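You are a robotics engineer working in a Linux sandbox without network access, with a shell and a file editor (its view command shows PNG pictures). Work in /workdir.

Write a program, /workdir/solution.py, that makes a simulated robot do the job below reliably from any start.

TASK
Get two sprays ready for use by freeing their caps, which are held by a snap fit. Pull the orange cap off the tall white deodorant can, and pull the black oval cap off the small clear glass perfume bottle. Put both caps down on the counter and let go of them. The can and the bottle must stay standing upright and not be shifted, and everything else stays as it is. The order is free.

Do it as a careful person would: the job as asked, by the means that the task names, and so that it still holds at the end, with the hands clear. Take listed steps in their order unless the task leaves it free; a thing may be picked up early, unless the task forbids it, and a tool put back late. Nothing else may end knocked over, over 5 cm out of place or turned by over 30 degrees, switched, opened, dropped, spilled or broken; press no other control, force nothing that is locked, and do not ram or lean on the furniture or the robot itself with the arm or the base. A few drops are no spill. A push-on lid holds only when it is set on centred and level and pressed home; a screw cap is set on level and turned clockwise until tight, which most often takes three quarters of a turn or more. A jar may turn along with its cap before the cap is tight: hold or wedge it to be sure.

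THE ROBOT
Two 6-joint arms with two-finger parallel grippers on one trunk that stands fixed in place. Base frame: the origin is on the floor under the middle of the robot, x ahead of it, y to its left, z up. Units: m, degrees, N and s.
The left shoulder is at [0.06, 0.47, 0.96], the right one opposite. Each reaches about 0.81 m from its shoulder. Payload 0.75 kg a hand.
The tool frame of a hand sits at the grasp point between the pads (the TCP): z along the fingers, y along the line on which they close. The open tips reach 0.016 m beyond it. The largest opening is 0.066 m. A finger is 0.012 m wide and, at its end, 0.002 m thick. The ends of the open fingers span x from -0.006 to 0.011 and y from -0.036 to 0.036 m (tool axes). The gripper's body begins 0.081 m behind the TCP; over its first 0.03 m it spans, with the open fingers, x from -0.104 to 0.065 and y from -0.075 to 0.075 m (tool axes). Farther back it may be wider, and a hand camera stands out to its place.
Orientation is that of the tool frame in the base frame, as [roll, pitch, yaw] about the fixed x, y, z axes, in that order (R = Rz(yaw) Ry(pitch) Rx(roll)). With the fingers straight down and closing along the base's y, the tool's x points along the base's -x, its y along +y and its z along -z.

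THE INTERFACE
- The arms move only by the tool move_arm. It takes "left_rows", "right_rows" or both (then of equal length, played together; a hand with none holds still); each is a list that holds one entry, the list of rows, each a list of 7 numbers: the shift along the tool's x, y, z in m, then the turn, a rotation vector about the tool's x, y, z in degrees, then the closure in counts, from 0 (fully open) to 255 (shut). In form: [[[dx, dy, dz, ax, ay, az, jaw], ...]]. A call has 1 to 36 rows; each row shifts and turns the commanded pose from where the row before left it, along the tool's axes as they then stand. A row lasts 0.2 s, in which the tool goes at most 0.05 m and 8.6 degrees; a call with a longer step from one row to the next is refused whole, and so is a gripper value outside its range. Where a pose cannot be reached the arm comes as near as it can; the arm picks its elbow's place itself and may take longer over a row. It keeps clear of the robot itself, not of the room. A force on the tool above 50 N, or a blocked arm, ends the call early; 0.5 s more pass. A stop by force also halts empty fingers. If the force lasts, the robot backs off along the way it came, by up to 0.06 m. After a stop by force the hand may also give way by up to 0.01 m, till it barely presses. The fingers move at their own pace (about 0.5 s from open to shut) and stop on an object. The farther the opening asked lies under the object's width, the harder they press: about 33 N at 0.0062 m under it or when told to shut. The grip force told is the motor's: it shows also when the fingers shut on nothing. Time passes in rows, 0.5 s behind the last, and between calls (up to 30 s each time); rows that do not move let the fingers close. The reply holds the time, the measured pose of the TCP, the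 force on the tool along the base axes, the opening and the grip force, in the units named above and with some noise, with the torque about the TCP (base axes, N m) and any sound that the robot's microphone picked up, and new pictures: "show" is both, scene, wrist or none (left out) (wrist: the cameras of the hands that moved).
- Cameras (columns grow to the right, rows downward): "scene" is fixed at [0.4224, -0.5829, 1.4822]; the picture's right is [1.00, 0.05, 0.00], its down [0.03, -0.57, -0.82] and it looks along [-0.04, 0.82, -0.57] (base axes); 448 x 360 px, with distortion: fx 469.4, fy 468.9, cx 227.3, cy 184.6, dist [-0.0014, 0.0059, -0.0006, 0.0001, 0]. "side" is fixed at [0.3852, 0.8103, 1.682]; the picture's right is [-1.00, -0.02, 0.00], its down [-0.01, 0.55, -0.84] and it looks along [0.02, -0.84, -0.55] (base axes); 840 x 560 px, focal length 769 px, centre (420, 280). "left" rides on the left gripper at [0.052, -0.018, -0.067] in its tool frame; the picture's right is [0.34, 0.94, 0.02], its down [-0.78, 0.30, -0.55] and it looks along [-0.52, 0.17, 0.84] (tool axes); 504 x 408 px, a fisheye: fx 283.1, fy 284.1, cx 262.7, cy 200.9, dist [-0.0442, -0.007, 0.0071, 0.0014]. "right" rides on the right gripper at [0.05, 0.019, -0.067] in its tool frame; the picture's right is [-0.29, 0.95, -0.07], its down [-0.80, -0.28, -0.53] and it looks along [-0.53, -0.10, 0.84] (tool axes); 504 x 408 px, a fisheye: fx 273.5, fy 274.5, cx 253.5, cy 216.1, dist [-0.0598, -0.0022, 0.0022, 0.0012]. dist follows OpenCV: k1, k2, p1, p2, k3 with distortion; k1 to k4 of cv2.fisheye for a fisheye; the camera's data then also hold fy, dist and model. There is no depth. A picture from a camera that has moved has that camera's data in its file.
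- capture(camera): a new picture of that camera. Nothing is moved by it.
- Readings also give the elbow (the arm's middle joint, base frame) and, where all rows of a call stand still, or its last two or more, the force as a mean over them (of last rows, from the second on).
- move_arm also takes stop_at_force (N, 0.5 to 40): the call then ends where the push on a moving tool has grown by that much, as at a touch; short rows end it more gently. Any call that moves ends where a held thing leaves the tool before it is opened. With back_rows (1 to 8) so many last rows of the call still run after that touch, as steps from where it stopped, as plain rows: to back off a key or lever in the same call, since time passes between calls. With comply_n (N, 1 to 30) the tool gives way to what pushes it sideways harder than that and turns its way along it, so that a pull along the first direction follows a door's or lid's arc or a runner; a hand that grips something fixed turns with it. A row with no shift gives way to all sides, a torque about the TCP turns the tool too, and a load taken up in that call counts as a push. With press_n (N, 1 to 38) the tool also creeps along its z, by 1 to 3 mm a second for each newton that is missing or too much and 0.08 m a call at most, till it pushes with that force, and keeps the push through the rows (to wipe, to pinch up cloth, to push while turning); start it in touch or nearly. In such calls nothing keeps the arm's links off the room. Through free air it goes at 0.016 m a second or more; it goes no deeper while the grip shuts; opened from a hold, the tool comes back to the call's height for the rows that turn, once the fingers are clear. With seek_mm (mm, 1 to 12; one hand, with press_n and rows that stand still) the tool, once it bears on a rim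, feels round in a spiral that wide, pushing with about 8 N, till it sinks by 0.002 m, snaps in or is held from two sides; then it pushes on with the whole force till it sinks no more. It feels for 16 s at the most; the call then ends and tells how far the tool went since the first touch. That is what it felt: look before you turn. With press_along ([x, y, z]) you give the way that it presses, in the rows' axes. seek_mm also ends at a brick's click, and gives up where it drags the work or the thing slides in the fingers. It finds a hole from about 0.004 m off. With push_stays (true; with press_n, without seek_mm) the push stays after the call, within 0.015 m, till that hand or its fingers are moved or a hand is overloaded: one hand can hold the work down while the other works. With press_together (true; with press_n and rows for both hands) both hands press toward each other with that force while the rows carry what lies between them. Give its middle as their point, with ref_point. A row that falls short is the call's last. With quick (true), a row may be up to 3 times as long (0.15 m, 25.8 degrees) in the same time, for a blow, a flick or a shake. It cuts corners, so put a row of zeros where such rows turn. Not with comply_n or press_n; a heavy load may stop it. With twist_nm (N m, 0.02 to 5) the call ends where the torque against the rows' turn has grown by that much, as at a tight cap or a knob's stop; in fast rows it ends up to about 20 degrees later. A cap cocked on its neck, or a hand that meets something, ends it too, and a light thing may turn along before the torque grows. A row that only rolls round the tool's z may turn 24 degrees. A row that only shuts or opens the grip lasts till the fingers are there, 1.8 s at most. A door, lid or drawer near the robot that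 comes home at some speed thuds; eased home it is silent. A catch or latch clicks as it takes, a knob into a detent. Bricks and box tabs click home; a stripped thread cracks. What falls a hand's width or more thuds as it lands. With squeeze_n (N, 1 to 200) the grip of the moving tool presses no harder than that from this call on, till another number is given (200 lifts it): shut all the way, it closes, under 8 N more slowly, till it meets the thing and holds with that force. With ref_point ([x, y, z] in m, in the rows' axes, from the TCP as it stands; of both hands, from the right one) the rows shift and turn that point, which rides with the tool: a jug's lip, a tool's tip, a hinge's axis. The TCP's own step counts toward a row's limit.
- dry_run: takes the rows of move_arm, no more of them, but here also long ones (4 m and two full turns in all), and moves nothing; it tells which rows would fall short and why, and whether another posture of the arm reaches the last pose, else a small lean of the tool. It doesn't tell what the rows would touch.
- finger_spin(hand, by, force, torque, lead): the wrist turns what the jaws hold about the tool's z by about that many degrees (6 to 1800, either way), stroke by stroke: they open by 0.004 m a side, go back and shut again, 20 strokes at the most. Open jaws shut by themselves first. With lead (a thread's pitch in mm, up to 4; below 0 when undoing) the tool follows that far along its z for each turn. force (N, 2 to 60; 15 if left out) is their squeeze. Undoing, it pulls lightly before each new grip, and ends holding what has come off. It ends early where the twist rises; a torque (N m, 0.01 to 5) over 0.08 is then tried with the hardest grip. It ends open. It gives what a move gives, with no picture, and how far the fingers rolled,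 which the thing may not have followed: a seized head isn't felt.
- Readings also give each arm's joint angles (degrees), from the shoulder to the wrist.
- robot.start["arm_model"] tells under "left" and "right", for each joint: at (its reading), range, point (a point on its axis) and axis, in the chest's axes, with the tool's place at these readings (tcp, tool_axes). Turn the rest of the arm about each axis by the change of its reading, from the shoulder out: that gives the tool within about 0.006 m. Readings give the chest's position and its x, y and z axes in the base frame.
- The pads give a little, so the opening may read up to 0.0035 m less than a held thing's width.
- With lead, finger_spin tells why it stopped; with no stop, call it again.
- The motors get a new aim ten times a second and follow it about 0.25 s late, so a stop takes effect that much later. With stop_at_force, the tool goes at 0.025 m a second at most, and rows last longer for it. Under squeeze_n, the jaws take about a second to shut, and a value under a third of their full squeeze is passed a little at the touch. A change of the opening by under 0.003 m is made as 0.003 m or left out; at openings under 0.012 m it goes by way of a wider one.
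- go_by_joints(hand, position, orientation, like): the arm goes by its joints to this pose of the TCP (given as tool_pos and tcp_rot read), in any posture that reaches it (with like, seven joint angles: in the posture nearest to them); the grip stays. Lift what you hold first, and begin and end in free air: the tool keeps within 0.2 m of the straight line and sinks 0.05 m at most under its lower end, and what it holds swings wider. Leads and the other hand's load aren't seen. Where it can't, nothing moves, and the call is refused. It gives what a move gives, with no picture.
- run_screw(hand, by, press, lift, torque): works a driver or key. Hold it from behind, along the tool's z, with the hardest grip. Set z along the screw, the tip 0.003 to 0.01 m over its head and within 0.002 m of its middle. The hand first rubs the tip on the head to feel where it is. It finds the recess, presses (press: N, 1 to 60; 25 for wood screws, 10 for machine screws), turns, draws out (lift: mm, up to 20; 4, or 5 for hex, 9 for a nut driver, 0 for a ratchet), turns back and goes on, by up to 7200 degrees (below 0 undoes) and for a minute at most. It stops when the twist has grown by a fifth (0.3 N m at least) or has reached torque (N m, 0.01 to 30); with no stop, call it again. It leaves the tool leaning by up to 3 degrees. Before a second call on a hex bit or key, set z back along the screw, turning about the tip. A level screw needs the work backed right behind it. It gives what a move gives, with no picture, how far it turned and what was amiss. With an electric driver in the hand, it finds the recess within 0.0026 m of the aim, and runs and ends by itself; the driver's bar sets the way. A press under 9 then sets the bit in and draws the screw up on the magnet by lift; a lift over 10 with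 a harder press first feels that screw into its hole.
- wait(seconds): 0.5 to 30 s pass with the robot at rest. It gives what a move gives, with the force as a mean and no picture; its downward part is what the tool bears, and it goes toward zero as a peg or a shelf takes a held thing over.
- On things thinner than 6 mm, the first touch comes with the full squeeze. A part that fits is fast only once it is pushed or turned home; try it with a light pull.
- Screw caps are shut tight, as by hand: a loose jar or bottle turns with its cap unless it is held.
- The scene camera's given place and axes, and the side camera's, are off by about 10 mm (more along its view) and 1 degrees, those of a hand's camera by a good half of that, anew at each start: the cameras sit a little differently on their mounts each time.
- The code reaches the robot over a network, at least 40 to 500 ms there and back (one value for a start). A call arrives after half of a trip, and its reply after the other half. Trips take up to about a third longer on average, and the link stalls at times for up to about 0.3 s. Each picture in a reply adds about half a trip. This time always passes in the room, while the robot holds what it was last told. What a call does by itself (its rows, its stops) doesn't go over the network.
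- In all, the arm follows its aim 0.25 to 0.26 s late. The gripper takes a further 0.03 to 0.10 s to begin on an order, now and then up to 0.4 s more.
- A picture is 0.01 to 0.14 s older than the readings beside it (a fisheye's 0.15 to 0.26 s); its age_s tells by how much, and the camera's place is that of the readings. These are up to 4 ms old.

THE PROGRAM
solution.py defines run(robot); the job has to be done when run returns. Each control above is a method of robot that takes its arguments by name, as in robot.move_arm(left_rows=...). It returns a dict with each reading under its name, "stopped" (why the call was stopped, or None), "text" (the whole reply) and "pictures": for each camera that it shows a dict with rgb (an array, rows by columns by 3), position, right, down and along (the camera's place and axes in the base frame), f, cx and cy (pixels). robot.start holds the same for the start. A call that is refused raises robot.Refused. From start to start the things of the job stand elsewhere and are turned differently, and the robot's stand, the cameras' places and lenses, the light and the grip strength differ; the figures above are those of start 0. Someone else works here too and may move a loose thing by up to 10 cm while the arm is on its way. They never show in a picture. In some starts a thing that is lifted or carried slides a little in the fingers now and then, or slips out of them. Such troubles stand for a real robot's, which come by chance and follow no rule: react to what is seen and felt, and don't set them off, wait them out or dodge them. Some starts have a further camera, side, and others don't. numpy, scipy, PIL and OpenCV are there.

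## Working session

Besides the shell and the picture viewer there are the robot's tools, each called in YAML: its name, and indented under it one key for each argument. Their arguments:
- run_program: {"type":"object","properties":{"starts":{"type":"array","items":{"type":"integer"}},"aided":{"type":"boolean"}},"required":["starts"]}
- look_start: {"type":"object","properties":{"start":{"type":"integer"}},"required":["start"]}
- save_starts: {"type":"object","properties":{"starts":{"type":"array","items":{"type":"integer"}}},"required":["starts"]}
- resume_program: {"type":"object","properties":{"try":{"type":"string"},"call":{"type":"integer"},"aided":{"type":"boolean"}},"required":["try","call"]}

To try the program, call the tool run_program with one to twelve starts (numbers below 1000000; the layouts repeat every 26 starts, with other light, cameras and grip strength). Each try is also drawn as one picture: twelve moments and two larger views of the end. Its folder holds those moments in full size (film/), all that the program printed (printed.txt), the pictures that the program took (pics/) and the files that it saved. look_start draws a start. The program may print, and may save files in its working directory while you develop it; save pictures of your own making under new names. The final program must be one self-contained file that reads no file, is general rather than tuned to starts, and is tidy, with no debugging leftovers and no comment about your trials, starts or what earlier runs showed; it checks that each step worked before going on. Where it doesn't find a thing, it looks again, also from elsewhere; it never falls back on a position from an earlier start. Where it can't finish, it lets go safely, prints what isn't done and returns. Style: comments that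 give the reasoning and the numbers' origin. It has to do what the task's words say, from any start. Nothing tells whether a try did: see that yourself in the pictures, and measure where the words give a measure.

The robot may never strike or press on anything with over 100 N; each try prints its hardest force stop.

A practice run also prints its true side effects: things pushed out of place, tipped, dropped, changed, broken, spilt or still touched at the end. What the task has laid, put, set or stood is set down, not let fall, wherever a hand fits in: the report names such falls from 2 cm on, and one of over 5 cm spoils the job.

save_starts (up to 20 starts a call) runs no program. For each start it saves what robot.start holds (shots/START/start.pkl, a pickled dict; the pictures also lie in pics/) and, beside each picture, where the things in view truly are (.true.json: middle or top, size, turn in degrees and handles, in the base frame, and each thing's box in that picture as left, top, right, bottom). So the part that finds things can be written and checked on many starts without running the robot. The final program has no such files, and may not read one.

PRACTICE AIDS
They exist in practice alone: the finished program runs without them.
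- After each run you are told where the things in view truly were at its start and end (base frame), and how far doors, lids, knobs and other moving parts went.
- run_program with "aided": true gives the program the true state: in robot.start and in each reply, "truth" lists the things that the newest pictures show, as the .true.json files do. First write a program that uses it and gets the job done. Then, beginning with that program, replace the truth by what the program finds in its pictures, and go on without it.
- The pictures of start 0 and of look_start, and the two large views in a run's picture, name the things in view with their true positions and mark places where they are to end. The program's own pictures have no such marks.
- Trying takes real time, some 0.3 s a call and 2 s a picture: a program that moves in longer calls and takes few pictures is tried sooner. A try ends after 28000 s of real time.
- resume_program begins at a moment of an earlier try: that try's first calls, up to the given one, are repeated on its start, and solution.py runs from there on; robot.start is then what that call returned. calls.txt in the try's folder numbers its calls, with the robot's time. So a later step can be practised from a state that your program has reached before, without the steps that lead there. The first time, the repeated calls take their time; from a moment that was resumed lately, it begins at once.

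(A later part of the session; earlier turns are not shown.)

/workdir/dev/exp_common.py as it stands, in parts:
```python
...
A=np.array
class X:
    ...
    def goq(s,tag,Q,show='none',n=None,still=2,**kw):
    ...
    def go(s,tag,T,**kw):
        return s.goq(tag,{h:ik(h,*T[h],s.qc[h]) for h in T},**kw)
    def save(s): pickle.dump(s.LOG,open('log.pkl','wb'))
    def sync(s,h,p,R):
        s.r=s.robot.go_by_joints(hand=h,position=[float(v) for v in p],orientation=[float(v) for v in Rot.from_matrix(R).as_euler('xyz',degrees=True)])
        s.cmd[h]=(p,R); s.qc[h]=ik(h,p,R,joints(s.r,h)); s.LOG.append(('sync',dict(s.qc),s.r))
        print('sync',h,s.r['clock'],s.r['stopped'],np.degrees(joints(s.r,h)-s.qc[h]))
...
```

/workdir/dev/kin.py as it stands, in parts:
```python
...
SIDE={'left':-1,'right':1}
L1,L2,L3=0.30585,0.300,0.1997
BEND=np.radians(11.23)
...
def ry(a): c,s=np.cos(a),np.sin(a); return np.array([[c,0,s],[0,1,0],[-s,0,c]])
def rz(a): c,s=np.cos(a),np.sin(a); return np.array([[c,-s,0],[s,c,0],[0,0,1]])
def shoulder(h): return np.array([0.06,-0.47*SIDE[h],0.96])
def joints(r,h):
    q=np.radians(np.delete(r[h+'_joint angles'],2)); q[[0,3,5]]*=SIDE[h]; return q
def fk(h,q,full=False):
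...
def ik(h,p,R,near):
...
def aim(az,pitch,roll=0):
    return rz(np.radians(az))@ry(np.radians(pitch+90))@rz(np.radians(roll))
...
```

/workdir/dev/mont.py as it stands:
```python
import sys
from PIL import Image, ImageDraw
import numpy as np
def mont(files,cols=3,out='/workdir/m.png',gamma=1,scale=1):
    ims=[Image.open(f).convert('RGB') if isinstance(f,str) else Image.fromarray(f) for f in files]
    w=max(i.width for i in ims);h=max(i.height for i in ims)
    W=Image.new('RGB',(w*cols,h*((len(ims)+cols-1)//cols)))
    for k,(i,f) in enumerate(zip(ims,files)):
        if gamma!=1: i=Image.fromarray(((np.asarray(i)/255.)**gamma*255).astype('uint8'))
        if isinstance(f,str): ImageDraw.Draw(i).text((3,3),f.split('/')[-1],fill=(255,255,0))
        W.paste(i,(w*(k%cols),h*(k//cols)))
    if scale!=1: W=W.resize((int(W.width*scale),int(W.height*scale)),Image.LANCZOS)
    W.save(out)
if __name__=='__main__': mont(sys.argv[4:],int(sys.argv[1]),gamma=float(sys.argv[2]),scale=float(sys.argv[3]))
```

View /workdir/runs/006_start0/film.png

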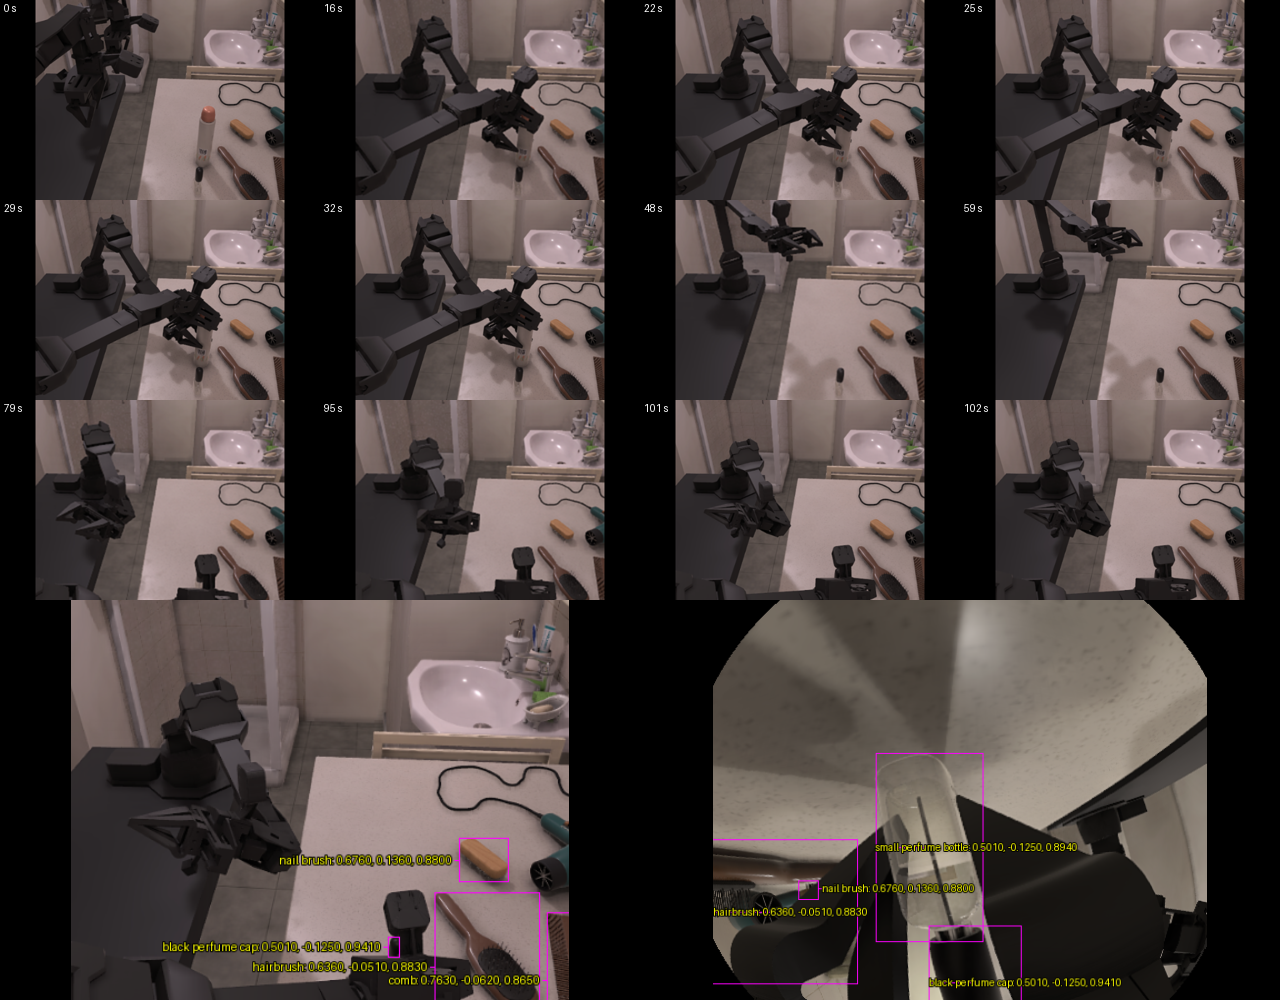

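```bash
cd /workdir/dev; cat kin.py exp_common.py > ../solution.py; cat >> ../solution.py <<'E'
def band(x,tag):
    for d in [4,1,1,0,0,-5,-1,-1,0,0,1]:
        r=x.goq(tag,{h:x.qc[h]+np.radians(d)*A([SIDE[h]*-1,-1,-1,1,1,1]) for h in SIDE})
        print(tag,d,*[(np.degrees(joints(r,h)-x.qc[h]),np.round(r[h+'_mean force'])) for h in SIDE])
def run(robot):
    x=X(robot)
    try:
        for z in [1.1,1.25]:
            for h in SIDE:
                x.sync(h,A([.42,-.3*SIDE[h],z]),aim(25*SIDE[h],50))
                x.sync(h,A([.42,-.3*SIDE[h],1.17]),aim(25*SIDE[h],50))
            band(x,'A')
        x.go('far',{h:(A([.68,-.2*SIDE[h],1.05]),aim(23*SIDE[h],45)) for h in SIDE})
        band(x,'B')
        x.go('near',{h:(A([.42,-.3*SIDE[h],1.17]),aim(25*SIDE[h],50)) for h in SIDE})
        band(x,'A')
    finally: x.save()
E
```

```text
(no output)
```

run_program:
  starts: [0]
  aided: true

```text
start 0: the program crashed; ended at 51 s after 37 calls; force stops 0; side effects: none; picture: runs/007_start0/film.png
truly, at the start (base frame, m): deodorant can middle [0.528, -0.005, 0.957], turned -147.0 degrees; small perfume bottle middle [0.504, -0.12, 0.894], turned -80.0 degrees; deodorant cap middle [0.528, -0.005, 1.06], turned -147.0 degrees; black perfume cap middle [0.504, -0.12, 0.941], turned -80.0 degrees
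truly, at the end (base frame, m): deodorant can middle [0.528, -0.005, 0.957], turned -147.0 degrees; small perfume bottle middle [0.504, -0.12, 0.894], turned -80.0 degrees; lid middle [0.753, -0.289, 0.911], turned -91.0 degrees; yellow sponge middle [0.653, -0.295, 0.876]; clay mask jar middle [0.753, -0.289, 0.887], turned -91.0 degrees; make-up mirror head middle [0.921, -0.363, 1.078], turned to 0.0 degrees (shut 0.0, open 45.0); dryer switch middle [0.847, 0.22, 0.906], slid to -0.0 (shut 0.0, open 0.016); nail brush middle [0.676, 0.136, 0.88], turned -58.0 degrees; rinsing jug middle [0.746, -0.447, 0.928], turned -146.0 degrees; black perfume cap middle [0.504, -0.12, 0.941], turned -80.0 degrees; hair dryer cord middle [0.801, 0.4, 0.876]; deodorant cap middle [0.528, -0.005, 1.06], turned -147.0 degrees; hairbrush middle [0.636, -0.051, 0.883], turned -67.0 degrees; green brush head middle [0.927, -0.073, 1.062], turned -91.0 degrees; hair dryer middle [0.82, 0.168, 0.891], turned -153.0 degrees; mirror light button middle [0.881, -0.362, 0.887], slid to -0.0 (shut 0.0, open 0.003)
truly, parts that move: top vanity drawer slides from 0 (shut) to 575 (open) mm: 0 at the start, 0 to 0 on the way, 0 at the end; dryer switch slides from 0 (shut) to 16 (open) mm: -0 at the start, -0 to -0 on the way, -0 at the end; toothbrush button slides from 0 (shut) to 2 (open) mm: -0 at the start, -0 to -0 on the way, -0 at the end; make-up mirror head turns from 0 (shut) to 45 (open) degrees: 0 at the start, 0 to 0 on the way, 0 at the end; mirror light button slides from 0 (shut) to 3 (open) mm: -0 at the start, -0 to -0 on the way, -0 at the end
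) (array([ 0.29, -0.06,  0.23, -0.3 ,  0.03,  0.54]), array([2., 0., 8.]))
A -1 (array([-0.19, -0.16,  0.33,  0.5 , -0.07, -0.14]), array([1., 0., 8.])) (array([ 0.19,  0.04,  0.23, -0.2 ,  0.13,  0.34]), array([ 1., -1.,  7.]))
A -1 (array([-0.09, -0.06,  0.23,  0.4 ,  0.13,  0.06]), array([2., 0., 8.])) (array([-0.11,  0.04,  0.13,  0.  ,  0.23,  0.54]), array([ 2., -0.,  8.]))
A 0 (array([-0.09, -0.06,  0.23,  0.4 ,  0.13,  0.06]), array([1., 0., 8.])) (array([-0.11,  0.04,  0.13,  0.  ,  0.23,  0.54]), array([ 2., -0.,  8.]))
A 0 (array([-0.09, -0.06,  0.23,  0.4 ,  0.13,  0.06]), array([1., 0., 8.])) (array([-0.11,  0.04,  0.13,  0.  ,  0.23,  0.54]), array([ 2., -0.,  8.]))
A 1 (array([-0.09,  0.94,  0.83, -0.1 ,  0.23, -0.24]), array([-5.,  1., -9.])) (array([ 0.19,  1.04,  0.83, -0.2 ,  0.13, -0.16]), array([ -5.,  -1., -10.]))
B 4 (array([-0.13,  3.18,  0.3 , -0.1 ,  0.42, -0.06]), array([ -3.,   1., -10.])) (array([ 0.23,  3.08,  0.4 , -0.2 ,  0.12, -0.44]), array([ -4.,  -1., -10.]))
B 1 (array([-0.13,  3.08,  0.5 ,  0.1 ,  0.22, -0.26]), array([ -2.,   1., -10.])) (array([ 0.23,  3.18, -0.  , -0.2 ,  0.62, -0.04]), array([ 1.,  1., -7.]))
B 1 (array([ 0.07,  2.88,  0.6 , -0.3 ,  0.22,  0.14]), array([ -3.,   1., -10.])) (array([ 0.23,  2.28,  1.1 , -0.2 , -0.58, -0.14]), array([32., 11., 11.]))
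B 0 (array([ 0.07,  2.88,  0.6 , -0.3 ,  0.22,  0.14]), array([ -4.,   1., -11.])) (array([ 0.23,  2.28,  1.1 , -0.2 , -0.58, -0.14]), array([32., 11., 12.]))
B 0 (array([ 0.07,  2.88,  0.6 , -0.3 ,  0.22,  0.14]), array([ -4.,   1., -10.])) (array([ 0.23,  2.28,  1.1 , -0.2 , -0.58, -0.14]), array([32., 11., 12.]))
Traceback (most recent call last):
  File "solution.py", line 98, in run
    band(x,'B')
    ~~~~^^^^^^^
  File "solution.py", line 87, in band
    r=x.goq(tag,{h:x.qc[h]+np.radians(d)*A([SIDE[h]*-1,-1,-1,1,1,1]) for h in SIDE})
  File "solution.py", line 57, in goq
    s.r=s.robot.move_arm(show=show,**kw); s.LOG.append((tag,dict(s.qc),s.r))
        ~~~~~~~~~~~~~~~~^^^^^^^^^^^^^^^^
Refused: row 1 steps farther than a row can; nothing moved
```

```bash
cd /workdir/runs/007_start0; sed 's/array//g; s/[(),]//g' printed.txt | head -42
```

```text
sync left 2.2 None [-0.29  1.66 -0.24  0.24  0.48 -0.55]
sync left 3.4 None [-0.29  0.54  1.13  0.4  -0.27 -0.54]
sync right 5.5 None [ 0.09  1.66 -0.24  0.26  0.48 -0.35]
sync right 6.8 None [-0.11  0.54  1.03  0.4  -0.27 -0.36]
A 4 [-0.09  1.44  0.93 -0.5  -0.07  0.06] [ 1. -0. -9.] [ 0.09  1.44  0.73 -0.1   0.33 -0.46] [ -1.   1. -10.]
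A 1 [-0.29  1.74  0.53 -0.1   0.33 -0.34] [ 1. -1. -9.] [ 0.19  1.64  0.63 -0.3   0.13 -0.26] [  0.   1. -10.]
A 1 [-0.19  1.64  0.53  0.1   0.33 -0.24] [ 1. -1. -7.] [ 0.49  1.44  0.53 -0.6   0.23  0.04] [ -0.   1. -10.]
A 0 [-0.19  1.64  0.53  0.1   0.33 -0.24] [ 2. -2. -5.] [ 0.49  1.44  0.53 -0.6   0.23  0.04] [  0.   1. -10.]
A 0 [-0.19  1.64  0.53  0.1   0.33 -0.24] [ 2. -2. -5.] [ 0.49  1.44  0.53 -0.6   0.23  0.04] [ -0.   1. -10.]
A -5 [-0.19  0.24 -0.57  0.6   0.63 -0.34] [1. 0. 8.] [-0.21 -0.06 -0.07  0.1   0.23  0.34] [ 2. -0.  8.]
A -1 [-0.19  0.04 -0.17  0.6   0.63 -0.24] [1. 0. 8.] [-0.21  0.04 -0.37  0.2   0.43 -0.06] [ 2. -1.  8.]
A -1 [ 0.01  0.14 -0.17  0.2   0.33  0.06] [2. 1. 8.] [-0.21  0.14 -0.37  0.2   0.73 -0.06] [2. 0. 8.]
A 0 [ 0.01  0.14 -0.17  0.2   0.33  0.06] [1. 0. 8.] [-0.21  0.14 -0.37  0.2   0.63 -0.06] [2. 0. 8.]
A 0 [ 0.01  0.14 -0.17  0.2   0.33  0.06] [2. 0. 8.] [-0.21  0.14 -0.37  0.2   0.63 -0.06] [2. 0. 8.]
A 1 [-0.19  1.14  0.53 -0.    0.23 -0.34] [-4.  1. -8.] [ 0.39  1.14  0.23 -0.5   0.73  0.14] [-5. -1. -9.]
sync left 22.3 None [-0.19 -0.22  1.22  0.13 -0.4  -0.33]
sync left 23.6 None [-0.09  1.64 -0.07  0.1   0.33 -0.14]
sync right 24.8 None [ 0.29  0.18  0.82 -0.43 -0.    0.23]
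sync right 26.1 None [ 0.29  1.74 -0.57 -0.4   0.83  0.14]
A 4 [-0.09  1.44  0.73 -0.1   0.13 -0.24] [ 1. -1. -9.] [ 0.29  1.24  1.23 -0.3  -0.07  0.04] [ -0.   1. -10.]
A 1 [ 0.11  1.44  0.73 -0.3   0.13  0.26] [  1.  -1. -10.] [ 0.29  1.34  1.13 -0.4  -0.17 -0.16] [ -0.   1. -10.]
A 1 [-0.09  1.54  0.73 -0.    0.23 -0.14] [  1.  -1. -10.] [ 0.19  1.24  1.13 -0.2  -0.07  0.04] [ -0.   2. -10.]
A 0 [-0.09  1.54  0.73 -0.    0.23 -0.14] [  1.  -1. -10.] [ 0.19  1.24  1.13 -0.2  -0.07  0.04] [ -1.   1. -10.]
A 0 [-0.09  1.54  0.73 -0.    0.23 -0.14] [  1.  -1. -10.] [ 0.19  1.24  1.13 -0.2  -0.07  0.04] [ -0.   1. -10.]
A -5 [-0.19 -0.16  0.23  0.5   0.03 -0.24] [1. 0. 8.] [ 0.29 -0.06  0.23 -0.3   0.03  0.54] [2. 0. 8.]
A -1 [-0.19 -0.16  0.33  0.5  -0.07 -0.14] [1. 0. 8.] [ 0.19  0.04  0.23 -0.2   0.13  0.34] [ 1. -1.  7.]
A -1 [-0.09 -0.06  0.23  0.4   0.13  0.06] [2. 0. 8.] [-0.11  0.04  0.13  0.    0.23  0.54] [ 2. -0.  8.]
A 0 [-0.09 -0.06  0.23  0.4   0.13  0.06] [1. 0. 8.] [-0.11  0.04  0.13  0.    0.23  0.54] [ 2. -0.  8.]
A 0 [-0.09 -0.06  0.23  0.4   0.13  0.06] [1. 0. 8.] [-0.11  0.04  0.13  0.    0.23  0.54] [ 2. -0.  8.]
A 1 [-0.09  0.94  0.83 -0.1   0.23 -0.24] [-5.  1. -9.] [ 0.19  1.04  0.83 -0.2   0.13 -0.16] [ -5.  -1. -10.]
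B 4 [-0.13  3.18  0.3  -0.1   0.42 -0.06] [ -3.   1. -10.] [ 0.23  3.08  0.4  -0.2   0.12 -0.44] [ -4.  -1. -10.]
B 1 [-0.13  3.08  0.5   0.1   0.22 -0.26] [ -2.   1. -10.] [ 0.23  3.18 -0.   -0.2   0.62 -0.04] [ 1.  1. -7.]
B 1 [ 0.07  2.88  0.6  -0.3   0.22  0.14] [ -3.   1. -10.] [ 0.23  2.28  1.1  -0.2  -0.58 -0.14] [32. 11. 11.]
B 0 [ 0.07  2.88  0.6  -0.3   0.22  0.14] [ -4.   1. -11.] [ 0.23  2.28  1.1  -0.2  -0.58 -0.14] [32. 11. 12.]
B 0 [ 0.07  2.88  0.6  -0.3   0.22  0.14] [ -4.   1. -10.] [ 0.23  2.28  1.1  -0.2  -0.58 -0.14] [32. 11. 12.]
Traceback most recent call last:
  File "<frozen runpy>" line 203 in _run_module_as_main
  File "<frozen runpy>" line 88 in _run_code
    got = runpy.run_path"solution.py"["run"]Robot
  File "solution.py" line 98 in run
    bandx'B'
```

```bash
cd /workdir/dev; python3 -c "
from kin import *
import glob
np.set_printoptions(precision=2,suppress=True,linewidth=200)
L=pickle.load(open('../runs/006_start0/log.pkl','rb'))
for h in SIDE:
  for tag,qc,r in L[8:18]:
      q=joints(r,h); J=fk(h,q,True)[2]; t=J.T@np.r_[r[h+'_force'],r[h+'_wrist_torque']]
      print(tag,np.degrees(q-qc[h]),t,r[h+'_wrist_torque'],np.degrees(q))
"; P=../runs/006_start0/pics; ls $P | grep png | tr '\n' ' ' | cut -c1-600;  python3 mont.py 3 0.7 1 $P/005_left.png $P/008_left.png $P/009_left.png $P/005_right.png $P/008_right.png $P/010_right.png
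```

```text
in [ 0.05  2.82 -0.43  0.54  0.74 -0.5 ] [-0.51  4.94 -0.8  -0.    1.38 -0.09] [0.24, 0.35, 0.06] [-45.7  38.3  89.8  -0.9 -32.2   0.7]
close [ 0.15  2.82 -0.33  0.64  0.64 -0.6 ] [ 0.23  1.49 -3.21 -0.09 -0.18 -0.06] [-0.29, -0.22, 0.07] [-45.6  38.3  89.9  -0.8 -32.3   0.6]
close [ 0.15  2.82 -0.33  0.64  0.64 -0.6 ] [-0.91  2.44 -2.32  0.04  0.18 -0.07] [-0.24, -0.17, 0.17] [-45.6  38.3  89.9  -0.8 -32.3   0.6]
pull [ 0.1  -0.48 -0.24  0.13 -0.93  0.  ] [-0.19 -7.15 -2.29  0.03 -2.07 -0.02] [-0.19, -0.15, -0.04] [-45.5  38.3  89.9  -0.7 -32.2   0.6]
pull [ 0.2  -1.15 -0.78  0.15 -1.66  0.  ] [ 0.89 -9.16 -5.51  0.11 -3.29  0.08] [-0.63, -0.67, -0.47] [-45.4  38.2  89.8  -0.7 -31.7   0.6]
pull [ 0.2  -2.03 -1.12 -0.32 -2.19  0.6 ] [  1.   -12.29  -8.94   0.19  -4.28   0.08] [-0.56, -0.57, -0.66] [-45.4  37.9  89.9  -1.2 -31.    1.2]
pull [ 0.5  -2.91 -1.55  0.2  -2.52  0.2 ] [  0.76 -15.43 -11.15   0.07  -5.47   0.03] [-0.82, -0.8, -0.37] [-45.1  37.6  89.9  -0.7 -30.1   0.8]
pull [ 0.6  -3.68 -1.99  0.63 -3.15 -0.2 ] [  1.46 -18.26 -14.67   0.02  -6.41  -0.01] [-0.77, -0.64, -0.65] [-45.   37.4  89.9  -0.3 -29.5   0.4]
pull [ 0.6  -4.26 -2.53  0.65 -3.88 -0.4 ] [ 0.08  0.13 -0.08  0.07  0.02 -0.05] [-0.07, 0.07, -0.34] [-45.   37.4  89.8  -0.3 -29.    0.2]
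relax [ 0.6 -0.8  0.1  0.5 -2.9  0.4] [-0.37 16.16  8.35 -0.18  5.48  0.09] [0.88, 0.72, 0.77] [-45.   37.4  89.8  -0.3 -35.4   1. ]
in [-0.06  2.36  0.45 -0.1   0.14  0.09] [ 0.53 -1.13 -6.13  0.03 -4.21 -0.06] [-0.29, 0.19, 0.01] [44.8 32.1 59.4  0.2 40.1 -0.3]
close [-0.06  2.36  0.65 -0.    0.04  0.09] [ 0.04  0.05 -5.5  -0.08 -4.01 -0.09] [-0.36, 0.24, 0.04] [44.8 32.1 59.6  0.3 40.  -0.3]
close [ 0.04  2.36  0.75 -0.1  -0.16 -0.01] [ 0.44  1.07 -2.07 -0.08 -2.1  -0.03] [0.11, -0.4, -0.18] [44.9 32.1 59.7  0.2 39.8 -0.4]
pull [ 0.    0.67  0.95  0.09  0.42 -0.1 ] [ 0.2  -2.27 -2.8   0.13 -1.16  0.04] [-0.34, 0.48, 0.06] [44.9 32.1 60.   0.3 39.1 -0.5]
pull [ 0.    1.24  1.51  0.08  0.85 -0.3 ] [-0.02  0.73  0.78  0.28  0.72  0.  ] [-0.17, 0.72, 0.45] [44.9 32.1 60.1  0.3 38.6 -0.7]
pull [ 0.1   1.91  1.96 -0.23  1.37 -0.5 ] [ 0.93  4.24  4.75  0.16  2.73 -0.28] [-0.4, 0.56, 0.56] [45.  32.2 60.1  0.  38.2 -0.9]
pull [ 0.1   2.68  2.41 -0.14  1.6  -0.3 ] [-0.2   9.56 11.14  0.1   6.05 -0.08] [-0.35, 0.68, 0.41] [45.  32.4 60.1  0.1 37.5 -0.7]
pull [ 0.2   3.35  2.87 -0.25  2.12 -0.2 ] [ 0.21 12.52 14.13  0.16  7.47 -0.19] [-0.35, 0.71, 0.6] [45.1 32.5 60.1  0.  37.1 -0.6]
pull [ 0.1   3.92  3.32  0.04  2.75 -0.4 ] [-0.11 -0.21  1.14  0.27  0.94  0.06] [0.23, 0.3, 0.36] [45.  32.5 60.1  0.3 36.8 -0.8]
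relax [ 0.1   2.42  2.82 -0.36  2.55 -0.2 ] [ 0.05 -4.68 -2.09 -0.43 -0.03 -0.01] [-0.72, -0.1, -0.75] [45.  31.  59.6 -0.1 36.6 -0.6]
000_left.png 000_right.png 000_scene.png 000_side.png 003_left.png 003_right.png 006_left.png 006_right.png 010_left.png 010_right.png 010_scene.png 011_left.png 011_scene.png 012_right.png 012_scene.png 013_left.png 013_right.png 013_scene.png 014_left.png 014_right.png 014_scene.png 015_left.png 015_right.png 015_scene.png 016_left.png 016_right.png 016_scene.png 017_left.png 017_right.png 017_scene.png 018_left.png 018_right.png 018_scene.png 020_left.png 020_scene.png 022_left.png 022_right.png 024_right.png 025_right.png 026_right.png 028_right.png 029_right.png 030_right.png 032_right.pnTraceback (most recent call last):
  File "/workdir/dev/mont.py", line 14, in <module>
    if __name__=='__main__': mont(sys.argv[4:],int(sys.argv[1]),gamma=float(sys.argv[2]),scale=float(sys.argv[3]))
                             ~~~~^^^^^^^^^^^^^^^^^^^^^^^^^^^^^^^^^^^^^^^^^^^^^^^^^^^^^^^^^^^^^^^^^^^^^^^^^^^^^^^^^
  File "/workdir/dev/mont.py", line 5, in mont
    ims=[Image.open(f).convert('RGB') if isinstance(f,str) else Image.fromarray(f) for f in files]
         ~~~~~~~~~~^^^
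    fp = builtins.open(filename, "rb")
FileNotFoundError: [Errno 2] No such file or directory: '../runs/006_start0/pics/005_left.png'
```

View /workdir/m.png

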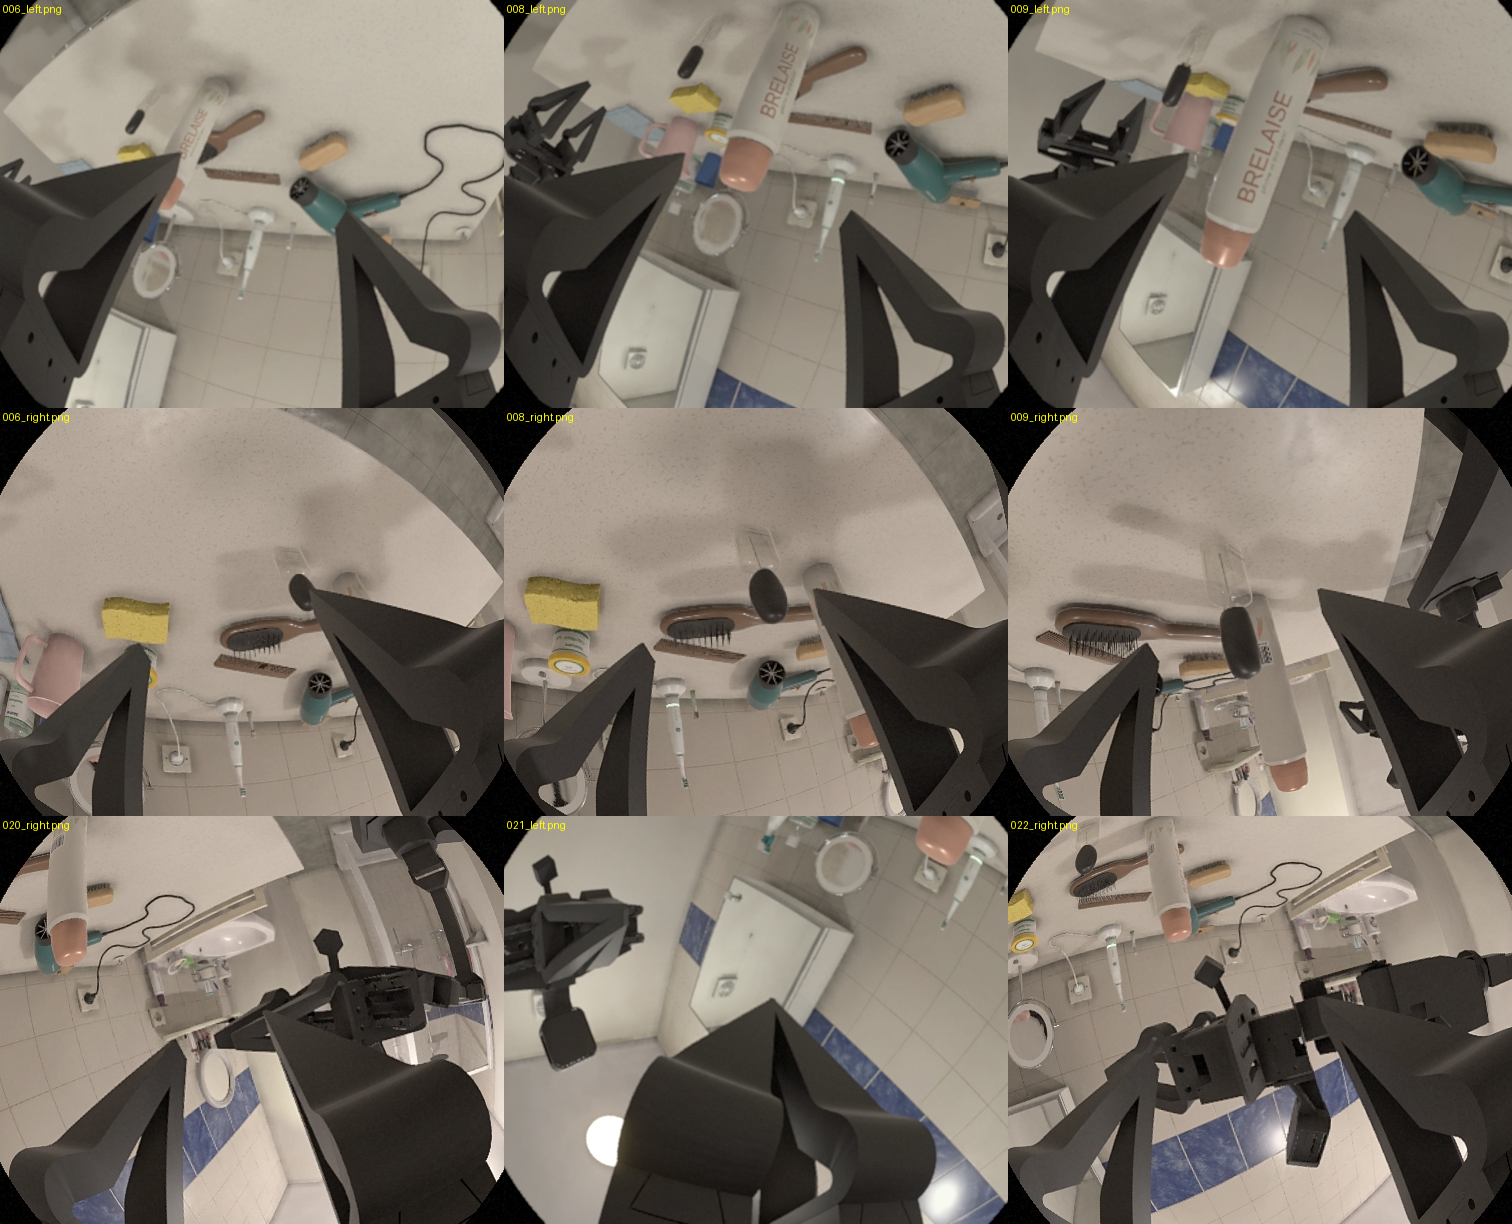

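```bash
cd /workdir/dev
cat kin.py exp_common.py > ../solution.py; cat >> ../solution.py <<'E'
def run(robot):
    x=X(robot); rng=np.random.default_rng(1)
    T={t['name']:t for t in robot.start['truth']}
    c=A(T['deodorant cap']['centre']); b=A(T['black perfume cap']['centre']); yaw=T['black perfume cap']['yaw']
    try:
        for h in SIDE: x.sync(h,A([.3,-.3*SIDE[h],1.18]),aim(35*SIDE[h],70))
        for i in range(40):
            Q={}
            for h in SIDE:
                while True:
                    p=A([rng.uniform(.35,.66),-SIDE[h]*rng.uniform(.13,.4),rng.uniform(1.14,1.22)])
                    az=np.degrees(np.arctan2(*(p-shoulder(h))[1::-1]))
                    q=ik(h,p,aim(az+SIDE[h]*rng.uniform(-25,50),rng.uniform(20,70)),x.qc[h])
                    if q is not None and q[4]>.4 and abs(q[3])<1.6 and q[2]>.5: break
                Q[h]=q
            x.goq('rand',Q)
        for h in SIDE: x.sync(h,A([.3,-.35*SIDE[h],1.18]),aim(25*SIDE[h],70))
        az=np.degrees(np.arctan2(*(c-shoulder('left'))[1::-1]))
        for pitch,d in [(60,.09),(60,.04),(40,.04),(25,.04),(25,.09)]:
            R=aim(az,pitch); x.go('can',{'left':(c-d*R[:,2]+[0,0,.02],R)},show='wrist')
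        x.go('up',{'left':(c-.1*R[:,2]+[0,0,.12],R)})
        x.sync('left',A([.3,.35,1.18]),aim(-25,70))
        for az,pitch,d in [(0,60,.15),(0,60,.05),(0,35,.05),(30,40,.05),(55,40,.05),(55,70,.05),(90,70,.05),(90,35,.05),(90,35,.09)]:
            R=aim(yaw+90+az,pitch); x.go('bot',{'right':(b-d*R[:,2]+[0,0,.02],R)},show='wrist')
    finally: x.save()
E
```

```text
(no output)
```

run_program:
  starts: [5,14,17,21]
  aided: true

```text
start 5: the program ran to its end; ended at 261 s after 60 calls; force stops 0; side effects: none; picture: runs/008_start5/film.png
truly, at the start (base frame, m): deodorant can middle [0.456, 0.146, 0.958], turned 153.0 degrees; small perfume bottle middle [0.466, -0.186, 0.894], turned -103.0 degrees; deodorant cap middle [0.456, 0.146, 1.06], turned 153.0 degrees; black perfume cap middle [0.466, -0.186, 0.941], turned -103.0 degrees
truly, at the end (base frame, m): deodorant can middle [0.456, 0.146, 0.958], turned 153.0 degrees; small perfume bottle middle [0.466, -0.186, 0.894], turned -103.0 degrees; black perfume cap middle [0.466, -0.186, 0.941], turned -103.0 degrees; hairbrush middle [0.641, -0.173, 0.883], turned -57.0 degrees; yellow sponge middle [0.636, -0.36, 0.876]; deodorant cap middle [0.456, 0.146, 1.06], turned 153.0 degrees; lid middle [0.736, -0.362, 0.911], turned -96.0 degrees; clay mask jar middle [0.736, -0.362, 0.888], turned -96.0 degrees; comb middle [0.788, -0.194, 0.865], turned -104.0 degrees; rinsing jug middle [0.716, -0.52, 0.928], turned -151.0 degrees
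truly, parts that move: make-up mirror head turns from 0 (shut) to 45 (open) degrees: 0 at the start, 0 to 0 on the way, 0 at the end; top vanity drawer slides from 0 (shut) to 575 (open) mm: 0 at the start, 0 to 0 on the way, 0 at the end; mirror light button slides from 0 (shut) to 3 (open) mm: -0 at the start, -0 to -0 on the way, -0 at the end
sync left 2.2 None [-0.19  1.41 -0.27 -0.04  0.56 -0.12]
sync right 4.0 None [ 0.29  1.41 -0.07 -0.06  0.26  0.42]
sync left 204.9 None [-0.1   1.25  0.06  0.18 -0.33 -0.15]
sync right 206.9 None [-0.4   1.15 -0.04  0.42 -0.33 -0.55]
sync left 224.1 None [-0.4   1.05  0.96  0.18 -0.33 -0.05]

start 14: the program ran to its end; ended at 267 s after 60 calls; force stops 0; side effects: none; picture: runs/008_start14/film.png
truly, at the start (base frame, m): deodorant can middle [0.524, 0.121, 0.951], turned 163.0 degrees; small perfume bottle middle [0.477, -0.178, 0.887], turned -85.0 degrees; black perfume cap middle [0.477, -0.178, 0.934], turned -85.0 degrees; deodorant cap middle [0.524, 0.121, 1.053], turned 163.0 degrees
truly, at the end (base frame, m): deodorant can middle [0.524, 0.121, 0.951], turned 163.0 degrees; small perfume bottle middle [0.477, -0.178, 0.887], turned -85.0 degrees; black perfume cap middle [0.477, -0.178, 0.934], turned -85.0 degrees; yellow sponge middle [0.664, -0.324, 0.869]; hairbrush middle [0.646, -0.062, 0.876], turned -74.0 degrees; lid middle [0.764, -0.316, 0.904], turned -90.0 degrees; clay mask jar middle [0.764, -0.316, 0.881], turned -90.0 degrees; deodorant cap middle [0.524, 0.121, 1.053], turned 163.0 degrees; comb middle [0.776, -0.105, 0.858], turned -94.0 degrees; rinsing jug middle [0.761, -0.474, 0.921], turned -145.0 degrees; charger cord middle [0.919, -0.195, 0.885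]
truly, parts that move: top vanity drawer slides from 0 (shut) to 575 (open) mm: 0 at the start, 0 to 0 on the way, 0 at the end; make-up mirror head turns from 0 (shut) to 45 (open) degrees: 0 at the start, 0 to 0 on the way, 0 at the end; dryer switch slides from 0 (shut) to 16 (open) mm: -0 at the start, -0 to -0 on the way, -0 at the end
sync left 2.4 None [ 0.41  1.51 -0.07 -0.14  0.56  0.28]
sync right 4.3 None [ 0.29  1.41 -0.17  0.04  0.26  0.22]
sync left 209.9 None [-0.5   1.15  0.06  0.58 -0.53 -0.45]
sync right 212.0 None [-0.2   1.45 -0.44  0.32 -0.03 -0.45]
sync left 231.1 None [-0.2   1.25 -0.04 -0.02 -0.43  0.05]

start 17: the program ran to its end; ended at 265 s after 60 calls; force stops 0; side effects: none; picture: runs/008_start17/film.png
truly, at the start (base frame, m): deodorant can middle [0.462, 0.112, 0.954], turned 71.0 degrees; small perfume bottle middle [0.517, -0.19, 0.89], turned -86.0 degrees; deodorant cap middle [0.462, 0.112, 1.056], turned 71.0 degrees; black perfume cap middle [0.517, -0.19, 0.937], turned -86.0 degrees
truly, at the end (base frame, m): deodorant can middle [0.462, 0.112, 0.954], turned 71.0 degrees; small perfume bottle middle [0.517, -0.19, 0.89], turned -86.0 degrees; black perfume cap middle [0.517, -0.19, 0.937], turned -86.0 degrees; yellow sponge middle [0.656, -0.388, 0.873]; hairbrush middle [0.686, -0.135, 0.879], turned -93.0 degrees; lid middle [0.756, -0.389, 0.908], turned -96.0 degrees; clay mask jar middle [0.756, -0.389, 0.884], turned -96.0 degrees; comb middle [0.786, -0.216, 0.861], turned -88.0 degrees; deodorant cap middle [0.462, 0.112, 1.056], turned 71.0 degrees; rinsing jug middle [0.737, -0.547, 0.924], turned -151.0 degrees; toothbrush button middle [0.934, -0.187, 0.969], slid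 to -0.0 (shut 0.0, open 0.002); electric toothbrush middle [0.948, -0.188, 0.953], turned -96.0 degrees; nail brush middle [0.687, 0.128, 0.876], turned -32.0 degrees; green brush head middle [0.946, -0.188, 1.058], turned -96.0 degrees; toothbrush charger middle [0.948, -0.188, 0.874], turned -96.0 degrees
truly, parts that move: top vanity drawer slides from 0 (shut) to 575 (open) mm: 0 at the start, 0 to 0 on the way, 0 at the end; make-up mirror head turns from 0 (shut) to 45 (open) degrees: 0 at the start, 0 to 0 on the way, 0 at the end; toothbrush button slides from 0 (shut) to 2 (open) mm: -0 at the start, -0 to -0 on the way, -0 at the end
sync left 1.9 None [-0.29  1.51 -0.17  0.06  0.46 -0.42]
sync right 3.7 None [-0.01  1.41 -0.27  0.14  0.36  0.12]
sync left 209.4 None [-0.4   1.25 -0.04  0.48 -0.13 -0.45]
sync right 211.5 None [-0.4   1.25 -0.34  0.62 -0.03 -0.55]
sync left 229.9 None [-0.2   1.35  0.56  0.08 -0.03  0.25]

start 21: the program ran to its end; ended at 262 s after 60 calls; force stops 0; side effects: none; picture: runs/008_start21/film.png
truly, at the start (base frame, m): deodorant can middle [0.466, 0.114, 0.95], turned -36.0 degrees; small perfume bottle middle [0.461, -0.148, 0.886], turned -84.0 degrees; deodorant cap middle [0.466, 0.114, 1.052], turned -36.0 degrees; black perfume cap middle [0.461, -0.148, 0.933], turned -84.0 degrees
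truly, at the end (base frame, m): deodorant can middle [0.466, 0.114, 0.95], turned -36.0 degrees; small perfume bottle middle [0.461, -0.148, 0.886], turned -84.0 degrees; black perfume cap middle [0.461, -0.148, 0.933], turned -84.0 degrees; yellow sponge middle [0.65, -0.324, 0.869]; hairbrush middle [0.643, -0.066, 0.875], turned -107.0 degrees; lid middle [0.75, -0.321, 0.904], turned -93.0 degrees; deodorant cap middle [0.466, 0.114, 1.052], turned -36.0 degrees; clay mask jar middle [0.75, -0.321, 0.88], turned -93.0 degrees; comb middle [0.77, -0.16, 0.857], turned -79.0 degrees; rinsing jug middle [0.738, -0.479, 0.92], turned -148.0 degrees
truly, parts that move: make-up mirror head turns from 0 (shut) to 45 (open) degrees: 0 at the start, 0 to 0 on the way, 0 at the end; top vanity drawer slides from 0 (shut) to 575 (open) mm: 0 at the start, 0 to 0 on the way, 0 at the end; toothbrush button slides from 0 (shut) to 2 (open) mm: -0 at the start, -0 to -0 on the way, -0 at the end
sync left 2.0 None [-0.09  1.71 -0.47 -0.04  0.66 -0.02]
sync right 4.0 None [ 0.09  1.31 -0.17 -0.06  0.36  0.32]
sync left 206.5 None [-0.5   1.35 -0.14  0.58 -0.13 -0.45]
sync right 208.6 None [-0.2   1.15 -0.14  0.12 -0.13 -0.25]
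sync left 226.5 None [-0.    1.25  0.76 -0.12 -0.13  0.25]
```

```bash
cd /workdir/dev; cat > fitlag.py <<'E'
from kin import *
import glob
np.set_printoptions(precision=3,suppress=True,linewidth=200)
def grav(h,q):
    def U(q):
        S=shoulder(h); E=S+L1*(rz(q[0])@ry(q[1]+BEND-np.pi/2))[:,0]; p,R=fk(h,q); W=p-L3*R[:,2]
        return 9.81*(1.1*E[2]+1.19*W[2]+0.49*p[2])
    return np.array([-(U(q+1e-5*e)-U(q))/1e-5 for e in np.eye(6)])
D=[]
for k,f in enumerate(sorted(glob.glob('../runs/008*/log.pkl'))):
    L=pickle.load(open(f,'rb'))
    for a,b in zip(L,L[1:]):
        if b[0] not in('rand','can','bot'): continue
        for h in SIDE:
            q=joints(b[2],h); D.append((q-b[1][h],np.degrees(q-joints(a[2],h)),grav(h,q),[k*2+(h=='left')]*6,[*b[2][h+'_force'],0,0,0],q))
D=np.array(D)
for j in range(6):
    m=np.abs(D[:,1,j])>2; y=np.degrees(D[m,0,j]); s=np.sign(D[m,1,j]); g=D[m,2,j]
    X=np.c_[np.ones(len(s)),g,-s,-s*np.abs(g)]; c=np.linalg.lstsq(X,y,rcond=1e-6)[0]; r=y-X@c
    print(j,m.sum(),c,r.std().round(2),'g',g.min().round(2),g.max().round(2),np.array([(-r*s)[D[m,3,0]==k].mean() for k in range(8)]),np.array([(r)[D[m,3,0]==k].mean() for k in range(8)]))
print(np.percentile(np.linalg.norm(D[:,4],axis=1),[50,90,99,100]))
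E
python3 fitlag.py; python3 mont.py 4 0.8 0.8 $(ls ../runs/008_start5/pics/0[4-9]*png | sed -n '2p;4p;7p;13p') $(ls ../runs/008_start14/pics/0[4-9]*png | sed -n '2p;4p;8p;10p')  $(ls ../runs/008_start17/pics/0[4-9]*png | sed -n '3p;4p;8p;12p')
```

```text
0 343 [0.018 0.    0.165 0.   ] 0.15 g -0.0 -0.0 [-0.036  0.009  0.028  0.024 -0.033  0.004  0.019 -0.015] [-0.057  0.07  -0.03   0.025 -0.065  0.065 -0.048  0.066]
1 352 [0.258 0.109 0.382 0.077] 0.22 g 2.11 11.29 [ 0.062  0.041 -0.078  0.059 -0.057  0.012 -0.07   0.033] [-0.067  0.076 -0.106  0.123 -0.13   0.081 -0.082  0.108]
2 347 [-1.087  0.293  0.004  0.087] 0.34 g 4.52 5.8 [ 0.117  0.028  0.006  0.027  0.001 -0.07  -0.096 -0.018] [ 0.139 -0.067  0.055 -0.115  0.094 -0.144  0.12  -0.145]
3 342 [-0.05   0.558  0.167  0.045] 0.31 g -0.77 0.82 [ 0.03   0.027  0.063 -0.065 -0.059  0.05  -0.023 -0.022] [ 0.031 -0.029 -0.036 -0.013  0.015 -0.031  0.03   0.026]
4 366 [-0.011  0.187  0.111  0.244] 0.25 g -0.54 0.86 [ 0.041  0.021 -0.028  0.022 -0.02  -0.054  0.015  0.003] [-0.065  0.044 -0.002  0.038 -0.021  0.032 -0.041  0.032]
5 328 [0.052 0.    0.234 0.   ] 0.37 g -0.0 -0.0 [ 0.033  0.02   0.051 -0.038 -0.039  0.005 -0.008 -0.026] [-0.086  0.03   0.007  0.12  -0.085  0.064 -0.063  0.025]
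[15.786 25.904 33.181 34.773]
```

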